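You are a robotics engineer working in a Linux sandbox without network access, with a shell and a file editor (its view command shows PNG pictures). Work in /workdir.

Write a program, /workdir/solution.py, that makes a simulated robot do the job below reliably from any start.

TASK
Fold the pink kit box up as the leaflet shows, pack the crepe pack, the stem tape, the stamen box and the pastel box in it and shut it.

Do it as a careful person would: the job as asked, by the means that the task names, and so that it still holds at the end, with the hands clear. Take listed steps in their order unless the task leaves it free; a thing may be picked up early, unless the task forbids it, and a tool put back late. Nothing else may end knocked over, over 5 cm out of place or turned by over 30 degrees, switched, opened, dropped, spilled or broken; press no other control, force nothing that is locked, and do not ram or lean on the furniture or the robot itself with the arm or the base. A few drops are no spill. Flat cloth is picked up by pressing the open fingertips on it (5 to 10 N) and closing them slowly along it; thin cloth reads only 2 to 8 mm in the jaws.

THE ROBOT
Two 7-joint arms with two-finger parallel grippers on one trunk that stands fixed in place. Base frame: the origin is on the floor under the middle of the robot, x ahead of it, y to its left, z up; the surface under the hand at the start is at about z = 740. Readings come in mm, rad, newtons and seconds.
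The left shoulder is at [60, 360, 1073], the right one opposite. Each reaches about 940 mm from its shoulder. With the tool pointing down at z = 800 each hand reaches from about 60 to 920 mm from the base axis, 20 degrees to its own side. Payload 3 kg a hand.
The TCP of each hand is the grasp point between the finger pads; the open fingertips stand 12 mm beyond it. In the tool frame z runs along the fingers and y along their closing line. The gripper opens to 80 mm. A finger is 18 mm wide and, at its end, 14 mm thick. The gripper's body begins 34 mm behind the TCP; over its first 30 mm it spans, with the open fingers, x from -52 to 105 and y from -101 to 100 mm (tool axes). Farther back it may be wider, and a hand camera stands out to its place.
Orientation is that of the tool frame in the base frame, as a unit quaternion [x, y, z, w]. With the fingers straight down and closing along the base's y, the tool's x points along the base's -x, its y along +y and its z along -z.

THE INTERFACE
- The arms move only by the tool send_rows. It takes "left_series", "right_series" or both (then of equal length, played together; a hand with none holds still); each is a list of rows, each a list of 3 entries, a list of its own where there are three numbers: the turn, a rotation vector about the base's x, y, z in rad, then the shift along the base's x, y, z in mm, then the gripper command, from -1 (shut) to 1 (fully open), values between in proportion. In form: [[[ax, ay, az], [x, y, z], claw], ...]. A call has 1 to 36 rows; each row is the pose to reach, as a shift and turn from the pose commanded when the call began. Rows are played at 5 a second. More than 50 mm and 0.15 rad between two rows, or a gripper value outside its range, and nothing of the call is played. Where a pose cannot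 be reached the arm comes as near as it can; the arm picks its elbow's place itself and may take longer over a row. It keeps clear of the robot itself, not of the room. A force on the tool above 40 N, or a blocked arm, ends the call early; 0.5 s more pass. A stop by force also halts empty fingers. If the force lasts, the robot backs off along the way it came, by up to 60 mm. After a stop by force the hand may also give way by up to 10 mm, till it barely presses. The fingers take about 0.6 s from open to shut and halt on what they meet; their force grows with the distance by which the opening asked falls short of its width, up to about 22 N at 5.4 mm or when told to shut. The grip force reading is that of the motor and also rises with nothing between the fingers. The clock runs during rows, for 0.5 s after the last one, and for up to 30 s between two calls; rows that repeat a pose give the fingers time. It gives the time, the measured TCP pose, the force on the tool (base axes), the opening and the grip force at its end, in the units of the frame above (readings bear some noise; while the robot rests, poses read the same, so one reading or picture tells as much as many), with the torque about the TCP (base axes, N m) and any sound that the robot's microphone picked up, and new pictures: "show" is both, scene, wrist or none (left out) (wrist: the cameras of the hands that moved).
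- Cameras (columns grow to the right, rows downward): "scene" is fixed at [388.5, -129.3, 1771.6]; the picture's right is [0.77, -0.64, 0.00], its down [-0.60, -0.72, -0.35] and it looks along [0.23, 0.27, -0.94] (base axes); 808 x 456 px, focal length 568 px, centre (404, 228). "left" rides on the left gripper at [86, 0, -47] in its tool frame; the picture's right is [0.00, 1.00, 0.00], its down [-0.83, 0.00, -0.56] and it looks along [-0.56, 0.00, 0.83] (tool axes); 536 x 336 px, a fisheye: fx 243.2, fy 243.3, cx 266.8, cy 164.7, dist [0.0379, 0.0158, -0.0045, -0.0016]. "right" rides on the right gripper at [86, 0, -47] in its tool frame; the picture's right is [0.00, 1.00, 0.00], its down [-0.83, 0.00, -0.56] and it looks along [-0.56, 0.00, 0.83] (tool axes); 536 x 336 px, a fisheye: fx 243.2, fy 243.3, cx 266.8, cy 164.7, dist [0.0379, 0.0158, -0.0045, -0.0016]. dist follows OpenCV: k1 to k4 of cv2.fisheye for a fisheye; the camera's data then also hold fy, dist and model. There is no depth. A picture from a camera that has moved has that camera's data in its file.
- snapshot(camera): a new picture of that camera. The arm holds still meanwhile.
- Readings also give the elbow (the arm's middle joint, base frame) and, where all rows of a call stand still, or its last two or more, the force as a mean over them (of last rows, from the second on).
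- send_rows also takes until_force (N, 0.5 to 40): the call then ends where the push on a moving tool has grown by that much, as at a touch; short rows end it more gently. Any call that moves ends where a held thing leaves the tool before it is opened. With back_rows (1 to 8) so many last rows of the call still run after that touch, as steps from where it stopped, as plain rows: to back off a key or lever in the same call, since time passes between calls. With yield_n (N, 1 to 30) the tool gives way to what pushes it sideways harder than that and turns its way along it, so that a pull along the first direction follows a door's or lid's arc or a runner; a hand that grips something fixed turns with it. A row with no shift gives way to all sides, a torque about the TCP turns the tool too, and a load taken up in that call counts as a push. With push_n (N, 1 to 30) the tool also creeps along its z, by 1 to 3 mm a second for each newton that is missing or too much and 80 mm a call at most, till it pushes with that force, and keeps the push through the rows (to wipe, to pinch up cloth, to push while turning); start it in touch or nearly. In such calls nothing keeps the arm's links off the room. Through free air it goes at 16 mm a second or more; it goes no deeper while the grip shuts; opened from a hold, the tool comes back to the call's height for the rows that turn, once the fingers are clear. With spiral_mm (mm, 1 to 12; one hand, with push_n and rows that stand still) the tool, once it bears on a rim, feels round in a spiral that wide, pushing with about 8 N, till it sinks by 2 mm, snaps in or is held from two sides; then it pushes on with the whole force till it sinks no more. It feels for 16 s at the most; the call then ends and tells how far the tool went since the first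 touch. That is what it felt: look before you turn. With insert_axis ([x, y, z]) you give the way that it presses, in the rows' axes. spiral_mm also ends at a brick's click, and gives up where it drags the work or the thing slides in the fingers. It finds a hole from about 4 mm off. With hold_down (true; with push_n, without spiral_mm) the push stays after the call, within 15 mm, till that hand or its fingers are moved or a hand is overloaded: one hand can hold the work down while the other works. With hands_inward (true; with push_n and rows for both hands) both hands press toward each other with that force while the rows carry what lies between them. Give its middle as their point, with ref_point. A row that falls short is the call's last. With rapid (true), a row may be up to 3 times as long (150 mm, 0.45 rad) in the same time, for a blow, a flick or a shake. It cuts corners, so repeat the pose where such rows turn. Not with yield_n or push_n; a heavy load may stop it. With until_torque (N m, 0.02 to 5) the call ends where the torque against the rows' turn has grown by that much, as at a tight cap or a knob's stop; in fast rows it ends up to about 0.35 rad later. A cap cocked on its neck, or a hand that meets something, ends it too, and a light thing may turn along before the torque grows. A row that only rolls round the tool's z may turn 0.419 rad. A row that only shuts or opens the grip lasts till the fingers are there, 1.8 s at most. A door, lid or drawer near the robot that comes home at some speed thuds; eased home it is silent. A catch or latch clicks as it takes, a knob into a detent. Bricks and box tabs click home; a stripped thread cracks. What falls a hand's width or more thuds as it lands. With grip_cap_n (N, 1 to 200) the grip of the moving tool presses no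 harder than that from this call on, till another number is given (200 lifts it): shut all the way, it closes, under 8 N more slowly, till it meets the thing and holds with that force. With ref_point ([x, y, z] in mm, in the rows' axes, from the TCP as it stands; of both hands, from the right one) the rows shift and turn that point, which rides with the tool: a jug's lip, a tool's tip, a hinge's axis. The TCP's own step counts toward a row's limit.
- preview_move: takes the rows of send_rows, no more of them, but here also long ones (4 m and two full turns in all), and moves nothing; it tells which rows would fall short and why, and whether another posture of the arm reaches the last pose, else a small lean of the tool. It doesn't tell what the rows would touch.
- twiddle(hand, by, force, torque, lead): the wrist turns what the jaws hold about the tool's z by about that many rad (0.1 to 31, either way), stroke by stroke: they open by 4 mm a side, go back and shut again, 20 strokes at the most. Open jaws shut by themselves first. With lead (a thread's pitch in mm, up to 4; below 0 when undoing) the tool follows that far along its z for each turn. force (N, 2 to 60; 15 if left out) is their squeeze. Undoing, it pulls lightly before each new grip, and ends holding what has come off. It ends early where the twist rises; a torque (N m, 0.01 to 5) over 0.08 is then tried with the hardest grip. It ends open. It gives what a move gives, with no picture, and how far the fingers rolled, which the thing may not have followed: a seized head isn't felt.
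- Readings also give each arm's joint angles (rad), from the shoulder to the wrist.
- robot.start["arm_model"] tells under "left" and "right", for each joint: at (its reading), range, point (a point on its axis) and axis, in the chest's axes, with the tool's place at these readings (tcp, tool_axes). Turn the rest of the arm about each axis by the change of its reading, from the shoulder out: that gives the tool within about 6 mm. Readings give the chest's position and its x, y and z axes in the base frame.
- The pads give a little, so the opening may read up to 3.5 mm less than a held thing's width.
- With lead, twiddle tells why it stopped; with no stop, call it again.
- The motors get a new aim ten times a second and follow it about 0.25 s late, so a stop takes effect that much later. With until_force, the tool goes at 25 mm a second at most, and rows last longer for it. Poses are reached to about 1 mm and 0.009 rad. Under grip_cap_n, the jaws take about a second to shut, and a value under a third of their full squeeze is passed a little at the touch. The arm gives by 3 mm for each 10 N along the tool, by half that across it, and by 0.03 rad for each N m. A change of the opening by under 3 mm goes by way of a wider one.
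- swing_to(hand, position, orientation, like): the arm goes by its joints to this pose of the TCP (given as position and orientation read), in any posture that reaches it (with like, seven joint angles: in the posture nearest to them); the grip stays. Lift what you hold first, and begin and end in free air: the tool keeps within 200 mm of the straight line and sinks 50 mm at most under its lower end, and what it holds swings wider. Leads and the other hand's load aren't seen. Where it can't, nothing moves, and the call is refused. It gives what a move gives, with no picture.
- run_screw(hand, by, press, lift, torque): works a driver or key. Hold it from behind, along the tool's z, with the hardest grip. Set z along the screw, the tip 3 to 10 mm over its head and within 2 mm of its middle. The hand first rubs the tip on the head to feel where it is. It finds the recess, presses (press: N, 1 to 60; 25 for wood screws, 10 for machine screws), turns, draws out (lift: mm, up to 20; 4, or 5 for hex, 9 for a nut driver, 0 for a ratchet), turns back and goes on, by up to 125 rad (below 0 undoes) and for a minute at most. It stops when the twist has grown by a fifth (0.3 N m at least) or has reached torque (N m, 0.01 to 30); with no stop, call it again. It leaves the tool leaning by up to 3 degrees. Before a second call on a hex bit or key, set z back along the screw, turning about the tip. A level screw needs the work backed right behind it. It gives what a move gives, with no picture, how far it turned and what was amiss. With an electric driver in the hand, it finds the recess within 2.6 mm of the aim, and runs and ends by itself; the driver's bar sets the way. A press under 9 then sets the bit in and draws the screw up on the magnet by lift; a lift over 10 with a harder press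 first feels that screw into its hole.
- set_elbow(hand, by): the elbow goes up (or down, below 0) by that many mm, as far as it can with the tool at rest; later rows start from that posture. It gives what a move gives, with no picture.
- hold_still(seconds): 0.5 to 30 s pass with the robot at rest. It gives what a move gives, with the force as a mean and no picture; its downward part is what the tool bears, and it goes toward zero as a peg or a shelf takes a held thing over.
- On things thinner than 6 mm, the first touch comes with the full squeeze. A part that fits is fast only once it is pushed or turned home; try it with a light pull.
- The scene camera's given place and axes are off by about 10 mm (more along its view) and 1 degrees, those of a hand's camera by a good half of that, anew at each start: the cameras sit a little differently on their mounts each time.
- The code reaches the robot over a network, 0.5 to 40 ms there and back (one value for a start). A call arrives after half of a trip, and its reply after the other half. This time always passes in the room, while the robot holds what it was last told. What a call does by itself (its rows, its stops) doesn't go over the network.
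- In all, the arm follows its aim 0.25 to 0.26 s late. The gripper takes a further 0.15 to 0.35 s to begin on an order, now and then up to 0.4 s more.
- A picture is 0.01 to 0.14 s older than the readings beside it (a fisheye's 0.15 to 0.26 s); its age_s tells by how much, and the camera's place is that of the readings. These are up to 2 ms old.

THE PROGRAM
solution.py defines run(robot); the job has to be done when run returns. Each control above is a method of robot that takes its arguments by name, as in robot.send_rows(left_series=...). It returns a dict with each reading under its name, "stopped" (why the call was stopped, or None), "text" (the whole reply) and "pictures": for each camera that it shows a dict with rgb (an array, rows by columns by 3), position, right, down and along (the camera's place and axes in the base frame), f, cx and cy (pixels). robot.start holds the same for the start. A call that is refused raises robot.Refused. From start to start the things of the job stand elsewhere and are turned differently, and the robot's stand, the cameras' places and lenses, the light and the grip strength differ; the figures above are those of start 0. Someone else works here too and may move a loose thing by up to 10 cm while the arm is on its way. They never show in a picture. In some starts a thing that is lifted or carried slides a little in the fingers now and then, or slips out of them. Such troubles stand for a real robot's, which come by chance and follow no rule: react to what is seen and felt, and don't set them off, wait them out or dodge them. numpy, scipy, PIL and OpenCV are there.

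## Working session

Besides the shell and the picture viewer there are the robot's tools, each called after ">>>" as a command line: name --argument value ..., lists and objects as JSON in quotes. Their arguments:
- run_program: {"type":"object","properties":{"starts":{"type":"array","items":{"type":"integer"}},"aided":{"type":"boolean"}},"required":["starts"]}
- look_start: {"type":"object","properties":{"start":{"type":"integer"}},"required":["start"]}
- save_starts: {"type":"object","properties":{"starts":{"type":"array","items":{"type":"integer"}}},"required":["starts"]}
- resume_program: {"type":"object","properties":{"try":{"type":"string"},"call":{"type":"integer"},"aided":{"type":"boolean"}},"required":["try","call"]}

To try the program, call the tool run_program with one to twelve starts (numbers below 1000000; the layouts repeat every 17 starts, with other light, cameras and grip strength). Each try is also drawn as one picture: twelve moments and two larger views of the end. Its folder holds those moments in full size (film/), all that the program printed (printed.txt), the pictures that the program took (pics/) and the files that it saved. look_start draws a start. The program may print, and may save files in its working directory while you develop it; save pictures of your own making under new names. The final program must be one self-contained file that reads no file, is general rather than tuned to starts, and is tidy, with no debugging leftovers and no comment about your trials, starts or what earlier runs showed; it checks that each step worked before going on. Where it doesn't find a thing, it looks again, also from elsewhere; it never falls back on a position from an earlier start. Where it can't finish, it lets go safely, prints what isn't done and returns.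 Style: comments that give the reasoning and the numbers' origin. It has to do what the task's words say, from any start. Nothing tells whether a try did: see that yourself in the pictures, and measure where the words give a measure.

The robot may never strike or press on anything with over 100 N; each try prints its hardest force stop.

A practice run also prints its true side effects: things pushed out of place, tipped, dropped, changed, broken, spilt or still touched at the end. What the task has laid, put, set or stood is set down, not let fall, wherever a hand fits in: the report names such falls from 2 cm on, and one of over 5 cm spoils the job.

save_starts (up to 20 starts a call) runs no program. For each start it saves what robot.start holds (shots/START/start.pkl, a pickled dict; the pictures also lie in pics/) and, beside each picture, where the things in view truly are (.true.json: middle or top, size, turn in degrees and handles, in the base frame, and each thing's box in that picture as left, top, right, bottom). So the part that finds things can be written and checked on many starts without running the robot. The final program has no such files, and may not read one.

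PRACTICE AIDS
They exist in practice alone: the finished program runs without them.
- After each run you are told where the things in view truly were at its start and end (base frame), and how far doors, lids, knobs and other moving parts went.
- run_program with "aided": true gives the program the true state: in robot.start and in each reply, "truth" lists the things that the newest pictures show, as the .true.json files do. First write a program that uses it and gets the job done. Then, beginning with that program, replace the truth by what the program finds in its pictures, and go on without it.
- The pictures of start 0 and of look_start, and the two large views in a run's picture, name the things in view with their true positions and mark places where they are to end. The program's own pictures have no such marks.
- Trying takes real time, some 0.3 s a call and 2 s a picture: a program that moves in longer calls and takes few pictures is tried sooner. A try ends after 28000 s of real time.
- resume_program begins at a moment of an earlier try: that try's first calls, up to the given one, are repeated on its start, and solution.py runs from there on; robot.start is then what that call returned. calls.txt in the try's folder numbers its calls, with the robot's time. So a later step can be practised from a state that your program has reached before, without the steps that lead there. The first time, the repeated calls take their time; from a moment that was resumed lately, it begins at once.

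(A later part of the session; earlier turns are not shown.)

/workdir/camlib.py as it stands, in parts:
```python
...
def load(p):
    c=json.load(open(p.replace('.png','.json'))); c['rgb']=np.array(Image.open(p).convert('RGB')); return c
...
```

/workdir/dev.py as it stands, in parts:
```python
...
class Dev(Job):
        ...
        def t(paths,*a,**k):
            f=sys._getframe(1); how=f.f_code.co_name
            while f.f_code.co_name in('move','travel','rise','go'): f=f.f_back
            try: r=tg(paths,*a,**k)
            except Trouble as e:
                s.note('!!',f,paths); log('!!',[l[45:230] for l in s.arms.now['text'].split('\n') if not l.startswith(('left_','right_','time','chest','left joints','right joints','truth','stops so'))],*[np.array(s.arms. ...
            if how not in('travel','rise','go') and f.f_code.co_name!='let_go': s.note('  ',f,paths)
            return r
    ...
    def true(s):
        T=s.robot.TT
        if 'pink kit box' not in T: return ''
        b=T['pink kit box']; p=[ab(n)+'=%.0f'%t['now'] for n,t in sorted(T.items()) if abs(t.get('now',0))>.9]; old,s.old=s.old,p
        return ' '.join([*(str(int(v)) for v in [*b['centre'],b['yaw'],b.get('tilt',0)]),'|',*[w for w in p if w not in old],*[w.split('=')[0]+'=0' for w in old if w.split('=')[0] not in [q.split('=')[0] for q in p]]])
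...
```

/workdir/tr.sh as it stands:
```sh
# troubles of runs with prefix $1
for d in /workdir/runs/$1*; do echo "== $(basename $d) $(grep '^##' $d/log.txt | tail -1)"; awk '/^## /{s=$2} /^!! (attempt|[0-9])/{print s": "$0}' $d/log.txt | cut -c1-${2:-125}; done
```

>>> run_program --starts '[9,12,13,14,15,16]' --aided true

```text
start 9: the program ran to its end; ended at 1196 s after 573 calls; force stops 0; side effects: none; picture: runs/046_start9/film.png
truly, at the start (base frame, mm): pink kit box middle [468.0, 125.0, 741.0], turned -23.0 degrees; crepe pack middle [519.0, -144.0, 748.0], turned -132.0 degrees; pink kit box inside top [469.0, 126.0, 743.0], turned -23.0 degrees; stem tape middle [649.0, -61.0, 748.0], turned -41.0 degrees; stamen box middle [482.0, -302.0, 748.0], turned 75.0 degrees; pastel box middle [561.0, -292.0, 748.0], turned 125.0 degrees; pink kit box right back ear middle [618.0, 176.0, 741.0], turned to 0.0 degrees (shut 90.0, open 0.0); pink kit box right side middle [576.0, 78.0, 741.0], turned to 0.0 degrees (shut 90.0, open 0.0); pink kit box back wall middle [511.0, 223.0, 741.0], turned to -0.0 degrees (shut 90.0, open 0.0); pink kit box right lid wing middle [651.0, 277.0, 741.0], turned to 0.0 degrees (shut 90.0, open 0.0); pink kit box lid middle [551.0, 317.0, 741.0], turned to 0.0 degrees (shut 90.0, open 0.0); pink kit box right front ear middle [533.0, -20.0, 741.0], turned to -0.0 degrees (shut 90.0, open 0.0); pink kit box front wall middle [426.0, 26.0, 741.0], turned to -0.0 degrees (shut 90.0, open 0.0); pink kit box left back ear middle [403.0, 269.0, 741.0], turned to 0.0 degrees (shut 90.0, open 0.0); pink kit box left side middle [361.0, 171.0, 741.0], turned to 0.0 degrees (shut 90.0, open 0.0); pink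 kit box wall top middle [414.0, 0.0, 741.0], turned to -0.0 degrees (shut 90.0, open 0.0)
truly, at the end (base frame, mm): pink kit box inside top [470.0, 168.0, 743.0], turned 10.0 degrees; pink kit box wall top middle [484.0, 90.0, 792.0], turned to 91.4 degrees (shut 90.0, open 0.0); pink kit box front wall middle [485.0, 86.0, 767.0], turned to 89.4 degrees (shut 90.0, open 0.0); pink kit box inner wall middle [484.0, 93.0, 767.0], turned to 87.8 degrees (shut 90.0, open 0.0); pink kit box lid flap middle [483.0, 97.0, 765.0], turned to 88.4 degrees (shut 90.0, open 0.0); pink kit box back wall middle [456.0, 247.0, 767.0], turned to 90.5 degrees (shut 90.0, open 0.0); pink kit box left side middle [380.0, 150.0, 767.0], turned to 89.5 degrees (shut 90.0, open 0.0); pink kit box left lid wing middle [385.0, 153.0, 770.0], turned to 91.2 degrees (shut 90.0, open 0.0); pink kit box lid middle [469.0, 171.0, 789.0], turned to 91.8 degrees (shut 90.0, open 0.0)
truly, parts that move: pink kit box right back ear turns from 90 (shut) to 0 (open) degrees: 0 at the start, -24.7 to 146.3 on the way, 90 at the end; pink kit box right side turns from 90 (shut) to 0 (open) degrees: 0 at the start, 0 to 145 on the way, 89.5 at the end; pink kit box back wall turns from 90 (shut) to 0 (open) degrees: -0 at the start, -4 to 90.5 on the way, 90.5 at the end; pink kit box right lid wing turns from 90 (shut) to 0 (open) degrees: 0 at the start, 0 to 99.3 on the way, 87.9 at the end; pink kit box lid turns from 90 (shut) to 0 (open) degrees: 0 at the start, -0.5 to 91.8 on the way, 91.8 at the end; pink kit box right front ear turns from 90 (shut) to 0 (open) degrees: -0 at the start, -24.8 to 147.9 on the way, 89.6 at the end; pink kit box front wall turns from 90 (shut) to 0 (open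) degrees: -0 at the start, -0 to 90.6 on the way, 89.4 at the end; pink kit box left back ear turns from 90 (shut) to 0 (open) degrees: 0 at the start, -21.4 to 146.2 on the way, 90 at the end

start 12: the program ran to its end; ended at 1270 s after 614 calls; force stops 0; side effects: none; picture: runs/046_start12/film.png
truly, at the start (base frame, mm): pink kit box middle [561.0, 248.0, 741.0], turned -22.0 degrees; crepe pack middle [508.0, -46.0, 748.0], turned 114.0 degrees; pink kit box inside top [562.0, 249.0, 743.0], turned -22.0 degrees; stem tape middle [532.0, -203.0, 748.0], turned -114.0 degrees; stamen box middle [643.0, -150.0, 748.0], turned 165.0 degrees; pastel box middle [616.0, -34.0, 748.0], turned -134.0 degrees; pink kit box left side middle [452.0, 291.0, 741.0], turned to 0.0 degrees (shut 90.0, open 0.0); pink kit box back wall middle [601.0, 347.0, 741.0], turned to -0.0 degrees (shut 90.0, open 0.0); pink kit box left back ear middle [492.0, 390.0, 741.0], turned to 0.0 degrees (shut 90.0, open 0.0); pink kit box front wall middle [521.0, 148.0, 741.0], turned to -0.0 degrees (shut 90.0, open 0.0); pink kit box left front ear middle [412.0, 191.0, 741.0], turned to -0.0 degrees (shut 90.0, open 0.0); pink kit box wall top middle [510.0, 121.0, 741.0], turned to -0.0 degrees (shut 90.0, open 0.0); pink kit box right side middle [670.0, 204.0, 741.0], turned to 0.0 degrees (shut 90.0, open 0.0); pink kit box right back ear middle [709.0, 303.0, 741.0], turned to 0.0 degrees (shut 90.0, open 0.0); pink kit box lid middle [639.0, 442.0, 741.0], turned to 0.0 degrees (shut 90.0, open 0.0); pink kit box left lid wing middle [541.0, 485.0, 741.0], turned to 0.0 degrees (shut 90.0, open 0.0)
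truly, at the end (base frame, mm): pink kit box wall top middle [488.0, 92.0, 792.0], turned to 94.8 degrees (shut 90.0, open 0.0); pink kit box front wall middle [488.0, 89.0, 767.0], turned to 89.5 degrees (shut 90.0, open 0.0); pink kit box inner wall middle [487.0, 96.0, 767.0], turned to 84.3 degrees (shut 90.0, open 0.0); pink kit box back wall middle [457.0, 250.0, 767.0], turned to 90.5 degrees (shut 90.0, open 0.0); pink kit box left side middle [383.0, 152.0, 767.0], turned to 89.8 degrees (shut 90.0, open 0.0); pink kit box left lid wing middle [388.0, 155.0, 770.0], turned to 92.4 degrees (shut 90.0, open 0.0); pink kit box lid middle [472.0, 174.0, 790.0], turned to 91.5 degrees (shut 90.0, open 0.0)
truly, parts that move: pink kit box left side turns from 90 (shut) to 0 (open) degrees: 0 at the start, 0 to 143.1 on the way, 89.8 at the end; pink kit box back wall turns from 90 (shut) to 0 (open) degrees: -0 at the start, -0.2 to 90.5 on the way, 90.5 at the end; pink kit box left back ear turns from 90 (shut) to 0 (open) degrees: 0 at the start, -19.6 to 148 on the way, 90 at the end; pink kit box front wall turns from 90 (shut) to 0 (open) degrees: -0 at the start, -0 to 90.5 on the way, 89.5 at the end; pink kit box left front ear turns from 90 (shut) to 0 (open) degrees: -0 at the start, -19.6 to 148.1 on the way, 89.6 at the end; pink kit box wall top turns from 90 (shut) to 0 (open) degrees: -0 at the start, -0 to 150.1 on the way, 94.8 at the end; pink kit box right side turns from 90 (shut) to 0 (open) degrees: 0 at the start, 0 to 144.2 on the way, 89.8 at the end; pink kit box right back ear turns from 90 (shut) to 0 (open) degrees: 0 at the start, -22.4 to 146 on the way, 90 at the end

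start 13: the program ran to its end; ended at 1288 s after 632 calls; force stops 1, the hardest at 40 N; side effects: none; picture: runs/046_start13/film.png
truly, at the start (base frame, mm): pink kit box middle [627.0, 278.0, 741.0], turned 9.0 degrees; crepe pack middle [595.0, -22.0, 748.0], turned 2.0 degrees; pink kit box inside top [626.0, 279.0, 743.0], turned 9.0 degrees; stem tape middle [701.0, -58.0, 748.0], turned 96.0 degrees; stamen box middle [525.0, -120.0, 748.0], turned 41.0 degrees; pastel box middle [526.0, -219.0, 748.0], turned -19.0 degrees; pink kit box back wall middle [609.0, 383.0, 741.0], turned to -0.0 degrees (shut 90.0, open 0.0); pink kit box left back ear middle [494.0, 364.0, 741.0], turned to 0.0 degrees (shut 90.0, open 0.0); pink kit box lid middle [592.0, 484.0, 741.0], turned to 0.0 degrees (shut 90.0, open 0.0); pink kit box left lid wing middle [487.0, 470.0, 741.0], turned to 0.0 degrees (shut 90.0, open 0.0); pink kit box left side middle [511.0, 258.0, 741.0], turned to 0.0 degrees (shut 90.0, open 0.0); pink kit box right back ear middle [725.0, 402.0, 741.0], turned to 0.0 degrees (shut 90.0, open 0.0); pink kit box right lid wing middle [697.0, 505.0, 741.0], turned to 0.0 degrees (shut 90.0, open 0.0); pink kit box lid flap middle [576.0, 580.0, 741.0], turned to 0.0 degrees (shut 90.0, open 0.0); pink kit box right side middle [742.0, 297.0, 741.0], turned to 0.0 degrees (shut 90.0, open 0.0); pink kit box inner wall middle [654.0, 115.0, 741.0], turned to -0.0 degrees (shut 90.0, open 0.0)
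truly, at the end (base frame, mm): pink kit box wall top middle [491.0, 93.0, 792.0], turned to 91.9 degrees (shut 90.0, open 0.0); pink kit box front wall middle [491.0, 90.0, 767.0], turned to 89.4 degrees (shut 90.0, open 0.0); pink kit box inner wall middle [490.0, 97.0, 767.0], turned to 87.3 degrees (shut 90.0, open 0.0); pink kit box back wall middle [458.0, 249.0, 767.0], turned to 90.4 degrees (shut 90.0, open 0.0); pink kit box left side middle [385.0, 151.0, 767.0], turned to 89.5 degrees (shut 90.0, open 0.0); pink kit box lid middle [474.0, 174.0, 789.0], turned to 91.8 degrees (shut 90.0, open 0.0); pink kit box right side middle [564.0, 188.0, 767.0], turned to 89.5 degrees (shut 90.0, open 0.0)
truly, parts that move: pink kit box back wall turns from 90 (shut) to 0 (open) degrees: -0 at the start, -3.3 to 90.5 on the way, 90.4 at the end; pink kit box left back ear turns from 90 (shut) to 0 (open) degrees: 0 at the start, -17.3 to 146.5 on the way, 90 at the end; pink kit box lid turns from 90 (shut) to 0 (open) degrees: 0 at the start, -0.6 to 91.8 on the way, 91.8 at the end; pink kit box left lid wing turns from 90 (shut) to 0 (open) degrees: 0 at the start, 0 to 154 on the way, 91.9 at the end; pink kit box left side turns from 90 (shut) to 0 (open) degrees: 0 at the start, -0.1 to 142.3 on the way, 89.5 at the end; pink kit box right back ear turns from 90 (shut) to 0 (open) degrees: 0 at the start, -24.2 to 145.7 on the way, 90 at the end; pink kit box right lid wing turns from 90 (shut) to 0 (open) degrees: 0 at the start, 0 to 100 on the way, 87.9 at the end; pink kit box lid flap turns from 90 (shut) to 0 (open) degrees: 0 at the start, 0 to 137.8 on the way, 88.4 at the end

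start 14: the program ran to its end; ended at 1161 s after 560 calls; force stops 0; side effects: none; picture: runs/046_start14/film.png
truly, at the start (base frame, mm): pink kit box middle [541.0, 114.0, 741.0], turned 28.0 degrees; crepe pack middle [500.0, -160.0, 748.0], turned -76.0 degrees; pink kit box inside top [541.0, 115.0, 743.0], turned 28.0 degrees; stem tape middle [763.0, -128.0, 748.0], turned -102.0 degrees; stamen box middle [755.0, -261.0, 748.0], turned -89.0 degrees; pastel box middle [663.0, -347.0, 748.0], turned 112.0 degrees; pink kit box back wall middle [492.0, 209.0, 741.0], turned to -0.0 degrees (shut 90.0, open 0.0); pink kit box right back ear middle [596.0, 263.0, 741.0], turned to 0.0 degrees (shut 90.0, open 0.0); pink kit box right side middle [645.0, 168.0, 741.0], turned to 0.0 degrees (shut 90.0, open 0.0); pink kit box lid middle [444.0, 299.0, 741.0], turned to 0.0 degrees (shut 90.0, open 0.0); pink kit box right lid wing middle [537.0, 352.0, 741.0], turned to 0.0 degrees (shut 90.0, open 0.0); pink kit box left back ear middle [388.0, 154.0, 741.0], turned to 0.0 degrees (shut 90.0, open 0.0); pink kit box left side middle [438.0, 60.0, 741.0], turned to 0.0 degrees (shut 90.0, open 0.0); pink kit box front wall middle [591.0, 19.0, 741.0], turned to -0.0 degrees (shut 90.0, open 0.0); pink kit box right front ear middle [695.0, 73.0, 741.0], turned to -0.0 degrees (shut 90.0, open 0.0); pink kit box left lid wing middle [348.0, 253.0, 741.0], turned to 0.0 degrees (shut 90.0, open 0.0)
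truly, at the end (base frame, mm): pink kit box inside top [473.0, 166.0, 743.0], turned 12.0 degrees; pink kit box wall top middle [490.0, 87.0, 792.0], turned to 95.0 degrees (shut 90.0, open 0.0); pink kit box front wall middle [490.0, 84.0, 767.0], turned to 89.5 degrees (shut 90.0, open 0.0); pink kit box inner wall middle [489.0, 91.0, 767.0], turned to 84.2 degrees (shut 90.0, open 0.0); pink kit box back wall middle [457.0, 244.0, 767.0], turned to 90.5 degrees (shut 90.0, open 0.0); pink kit box left side middle [384.0, 145.0, 767.0], turned to 89.8 degrees (shut 90.0, open 0.0); pink kit box left lid wing middle [389.0, 149.0, 769.0], turned to 92.3 degrees (shut 90.0, open 0.0); pink kit box lid middle [473.0, 169.0, 789.0], turned to 92.0 degrees (shut 90.0, open 0.0)
truly, parts that move: pink kit box back wall turns from 90 (shut) to 0 (open) degrees: -0 at the start, -1.1 to 90.5 on the way, 90.5 at the end; pink kit box right back ear turns from 90 (shut) to 0 (open) degrees: 0 at the start, -22.8 to 145.4 on the way, 90 at the end; pink kit box right side turns from 90 (shut) to 0 (open) degrees: 0 at the start, -0.1 to 144.3 on the way, 89.8 at the end; pink kit box lid turns from 90 (shut) to 0 (open) degrees: 0 at the start, -0.6 to 92 on the way, 92 at the end; pink kit box right lid wing turns from 90 (shut) to 0 (open) degrees: 0 at the start, 0 to 98.5 on the way, 87.9 at the end; pink kit box left back ear turns from 90 (shut) to 0 (open) degrees: 0 at the start, -19.5 to 147.3 on the way, 90 at the end; pink kit box left side turns from 90 (shut) to 0 (open) degrees: 0 at the start, 0 to 143.1 on the way, 89.8 at the end; pink kit box front wall turns from 90 (shut) to 0 (open) degrees: -0 at the start, -0 to 90.5 on the way, 89.5 at the end

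start 15: the program ran to its end; ended at 1246 s after 605 calls; force stops 0; side effects: none; picture: runs/046_start15/film.png
truly, at the start (base frame, mm): pink kit box middle [586.0, 206.0, 741.0], turned -8.0 degrees; crepe pack middle [646.0, -106.0, 748.0], turned 146.0 degrees; pink kit box inside top [586.0, 208.0, 743.0], turned -8.0 degrees; stem tape middle [779.0, 18.0, 748.0], turned -113.0 degrees; stamen box middle [701.0, -259.0, 748.0], turned -170.0 degrees; pastel box middle [540.0, -174.0, 748.0], turned 106.0 degrees; pink kit box left side middle [470.0, 222.0, 741.0], turned to 0.0 degrees (shut 90.0, open 0.0); pink kit box left front ear middle [455.0, 115.0, 741.0], turned to -0.0 degrees (shut 90.0, open 0.0); pink kit box front wall middle [571.0, 100.0, 741.0], turned to -0.0 degrees (shut 90.0, open 0.0); pink kit box left back ear middle [485.0, 328.0, 741.0], turned to 0.0 degrees (shut 90.0, open 0.0); pink kit box back wall middle [601.0, 312.0, 741.0], turned to -0.0 degrees (shut 90.0, open 0.0); pink kit box wall top middle [567.0, 71.0, 741.0], turned to -0.0 degrees (shut 90.0, open 0.0); pink kit box inner wall middle [564.0, 43.0, 741.0], turned to -0.0 degrees (shut 90.0, open 0.0); pink kit box right side middle [702.0, 190.0, 741.0], turned to 0.0 degrees (shut 90.0, open 0.0); pink kit box right front ear middle [687.0, 84.0, 741.0], turned to -0.0 degrees (shut 90.0, open 0.0); pink kit box right back ear middle [716.0, 296.0, 741.0], turned to 0.0 degrees (shut 90.0, open 0.0)
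truly, at the end (base frame, mm): pink kit box wall top middle [486.0, 90.0, 792.0], turned to 94.9 degrees (shut 90.0, open 0.0); pink kit box front wall middle [487.0, 86.0, 767.0], turned to 89.5 degrees (shut 90.0, open 0.0); pink kit box inner wall middle [485.0, 93.0, 767.0], turned to 84.3 degrees (shut 90.0, open 0.0); pink kit box back wall middle [456.0, 247.0, 767.0], turned to 89.9 degrees (shut 90.0, open 0.0); pink kit box left side middle [381.0, 150.0, 767.0], turned to 89.8 degrees (shut 90.0, open 0.0); pink kit box left lid wing middle [386.0, 153.0, 769.0], turned to 92.3 degrees (shut 90.0, open 0.0); pink kit box lid middle [470.0, 172.0, 789.0], turned to 92.5 degrees (shut 90.0, open 0.0)
truly, parts that move: pink kit box left side turns from 90 (shut) to 0 (open) degrees: 0 at the start, -0.1 to 143 on the way, 89.8 at the end; pink kit box left front ear turns from 90 (shut) to 0 (open) degrees: -0 at the start, -19.1 to 148.3 on the way, 89.6 at the end; pink kit box front wall turns from 90 (shut) to 0 (open) degrees: -0 at the start, -0 to 90.6 on the way, 89.5 at the end; pink kit box left back ear turns from 90 (shut) to 0 (open) degrees: 0 at the start, -19.1 to 147.5 on the way, 89.6 at the end; pink kit box back wall turns from 90 (shut) to 0 (open) degrees: -0 at the start, -1.7 to 90.5 on the way, 89.9 at the end; pink kit box wall top turns from 90 (shut) to 0 (open) degrees: -0 at the start, -0 to 153.5 on the way, 94.9 at the end; pink kit box inner wall turns from 90 (shut) to 0 (open) degrees: -0 at the start, -0 to 108.6 on the way, 84.3 at the end; pink kit box right side turns from 90 (shut) to 0 (open) degrees: 0 at the start, 0 to 144.9 on the way, 89.8 at the end

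start 16: the program ran to its end; ended at 1256 s after 608 calls; force stops 0; side effects: none; picture: runs/046_start16/film.png
truly, at the start (base frame, mm): pink kit box middle [613.0, 96.0, 741.0], turned -29.0 degrees; crepe pack middle [535.0, -169.0, 748.0], turned 14.0 degrees; pink kit box inside top [614.0, 98.0, 743.0], turned -29.0 degrees; stem tape middle [573.0, -302.0, 748.0], turned -145.0 degrees; stamen box middle [685.0, -213.0, 748.0], turned 40.0 degrees; pastel box middle [812.0, -357.0, 748.0], turned -34.0 degrees; pink kit box left side middle [511.0, 154.0, 741.0], turned to -0.0 degrees (shut 90.0, open 0.0); pink kit box front wall middle [561.0, 3.0, 741.0], turned to 0.0 degrees (shut 90.0, open 0.0); pink kit box left front ear middle [459.0, 60.0, 741.0], turned to 0.0 degrees (shut 90.0, open 0.0); pink kit box wall top middle [547.0, -23.0, 741.0], turned to 0.0 degrees (shut 90.0, open 0.0); pink kit box back wall middle [666.0, 190.0, 741.0], turned to -0.0 degrees (shut 90.0, open 0.0); pink kit box left back ear middle [564.0, 247.0, 742.0], turned to 0.0 degrees (shut 90.0, open 0.0); pink kit box inner wall middle [533.0, -47.0, 741.0], turned to 0.0 degrees (shut 90.0, open 0.0); pink kit box right side middle [715.0, 39.0, 741.0], turned to 0.0 degrees (shut 90.0, open 0.0); pink kit box right front ear middle [663.0, -55.0, 741.0], turned to -0.0 degrees (shut 90.0, open 0.0); pink kit box right back ear middle [768.0, 132.0, 741.0], turned to 0.0 degrees (shut 90.0, open 0.0)
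truly, at the end (base frame, mm): pink kit box wall top middle [492.0, 88.0, 792.0], turned to 93.9 degrees (shut 90.0, open 0.0); pink kit box front wall middle [493.0, 85.0, 767.0], turned to 89.5 degrees (shut 90.0, open 0.0); pink kit box inner wall middle [491.0, 92.0, 767.0], turned to 85.3 degrees (shut 90.0, open 0.0); pink kit box back wall middle [461.0, 245.0, 767.0], turned to 90.5 degrees (shut 90.0, open 0.0); pink kit box left side middle [387.0, 148.0, 767.0], turned to 89.7 degrees (shut 90.0, open 0.0); pink kit box lid middle [476.0, 170.0, 789.0], turned to 92.0 degrees (shut 90.0, open 0.0)
truly, parts that move: pink kit box left side turns from 90 (shut) to 0 (open) degrees: -0 at the start, -0 to 143.5 on the way, 89.7 at the end; pink kit box front wall turns from 90 (shut) to 0 (open) degrees: 0 at the start, 0 to 90.6 on the way, 89.5 at the end; pink kit box left front ear turns from 90 (shut) to 0 (open) degrees: 0 at the start, -20.5 to 147 on the way, 89.6 at the end; pink kit box wall top turns from 90 (shut) to 0 (open) degrees: 0 at the start, 0 to 149.5 on the way, 93.9 at the end; pink kit box back wall turns from 90 (shut) to 0 (open) degrees: -0 at the start, -1.7 to 90.5 on the way, 90.5 at the end; pink kit box left back ear turns from 90 (shut) to 0 (open) degrees: 0 at the start, -20.5 to 147.7 on the way, 90 at the end; pink kit box inner wall turns from 90 (shut) to 0 (open) degrees: 0 at the start, 0 to 107.5 on the way, 85.3 at the end; pink kit box right side turns from 90 (shut) to 0 (open) degrees: 0 at the start, 0 to 144.7 on the way, 89.6 at the end
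```

```bash
cd /workdir; sh tr.sh 046 130
```

```text
== 046_start12 ## DONE 610 t=1264
16: !! 534 stopped in row 10 (right hand): the held thing left the tool; the comm
16: !! attempt: 535 the stem tape has slipped out
== 046_start13 ## DONE 628 t=1281
9: !! 348 let_go:659 R [1.4,115.1,5.5] F [-0.7,-0.3,0.9] g80.2 521 240 741 96 0 | stopped in row 2 (right hand): the force on the 
16: !! attempt: 532 the stem tape is not where it was seen
== 046_start14 ## DONE 556 t=1155
== 046_start15 ## DONE 601 t=1240
9: !! 328 stopped in row 4 (left hand): the held thing left the tool; the comman
9: !! 330 stopped in row 5 (left hand): the held thing left the tool; the comman
9: !! 332 stopped in row 3 (left hand): the held thing left the tool; the comman
== 046_start16 ## DONE 604 t=1249
9: !! 352 stopped in row 5 (left hand): the held thing left the tool; the comman
== 046_start9 ## DONE 569 t=1190
9: !! 317 stopped in row 4 (left hand): the held thing left the tool; the comman
9: !! 318 stopped in row 3 (left hand): the held thing left the tool; the comman
```

View /workdir/runs/046_start12/film.png

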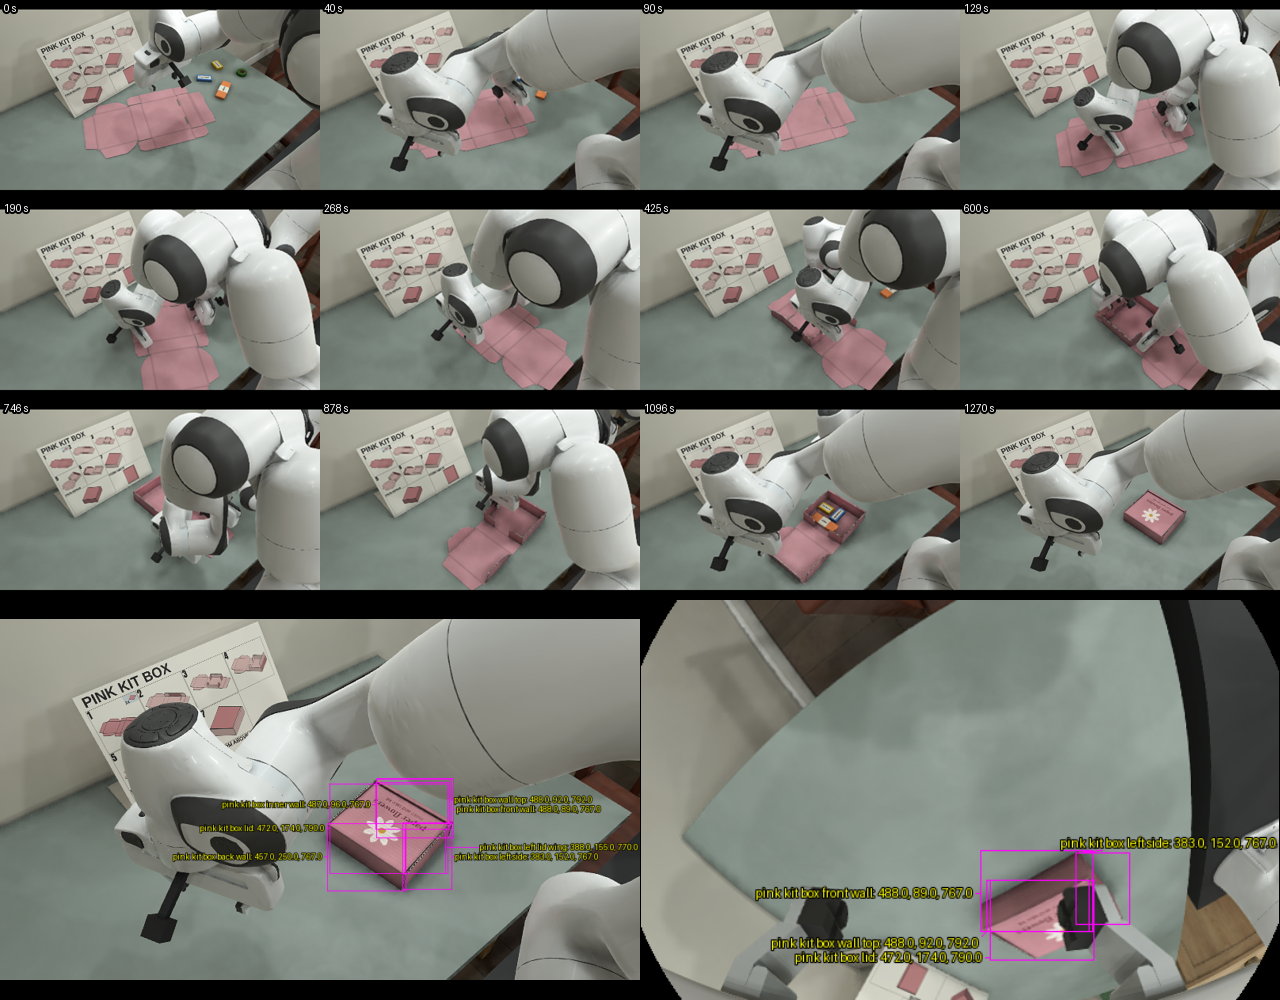

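```bash
cd /workdir && python - <<'E'
from PIL import Image
import cv2,numpy as np
im=np.array(Image.open('runs/046_start12/film/00_0s.png').convert('RGB')); print(im.shape)
k=im.shape[1]/320
src=np.float32([(37,44-9),(134,12-9),(150,77-9),(70,118-9)])*k
M=cv2.getPerspectiveTransform(src,np.float32([(20,20),(880,20),(880,600),(20,600)]))
Image.fromarray(cv2.warpPerspective(im,M,(900,620),flags=cv2.INTER_CUBIC)).save('v/a.png')
E
ls v | head -30
```

```text
(400, 640, 3)
038_start1.pkl
038_start25.pkl
a.png
all0.png
all1.png
all2.png
b.png
```

View /workdir/v/a.png

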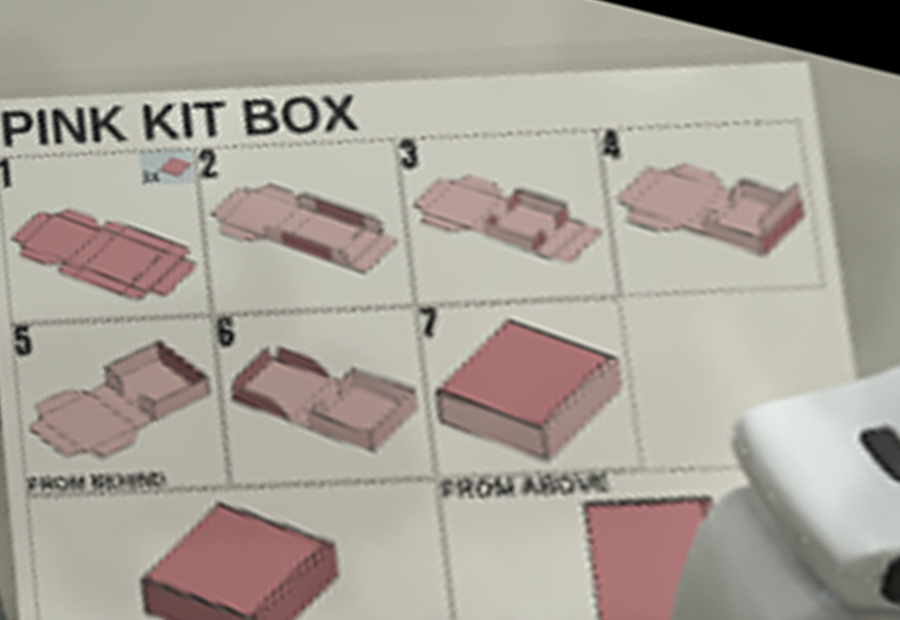

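```bash
cd /workdir && python - <<'E'
import pickle,json,glob,numpy as np,cv2
from PIL import Image
names=set()
for f in glob.glob('shots/*/pics/*.true.json'):
    j=json.load(open(f)); j=j if isinstance(j,list) else j.get('things',j)
    names|={t['name'] for t in j}
print([n for n in names if 'pink' not in n])
ims=[]
xs,ys=np.meshgrid(np.arange(1100,120,-5.),np.arange(800,-650,-5.),indexing='ij')
for s in range(17):
    p=pickle.load(open(f'shots/{s}/start.pkl','rb'))['pictures']['scene']
    P=np.stack([xs,ys,xs*0+740],-1)-p['position']; z=P@p['along']
    im=cv2.remap(p['rgb'],(P@p['right']/z*p['f']+p['cx']).astype('f'),(P@p['down']/z*p['f']+p['cy']).astype('f'),cv2.INTER_LINEAR)
    c=lambda x,y:(int((800-y)/5),int((1100-x)/5))
    cv2.circle(im,c(470,300),55,(255,255,0),1); cv2.putText(im,str(s),(2,14),0,.5,(255,255,255))
    ims.append(im)
ims+=[ims[0]*0]*3
Image.fromarray(np.vstack([np.hstack(ims[i:i+5]) for i in range(0,20,5)])).save('v/a.png')
E
```

```text
['stem tape', 'pastel box', 'box leaflet', 'stamen box', 'crepe pack']
```

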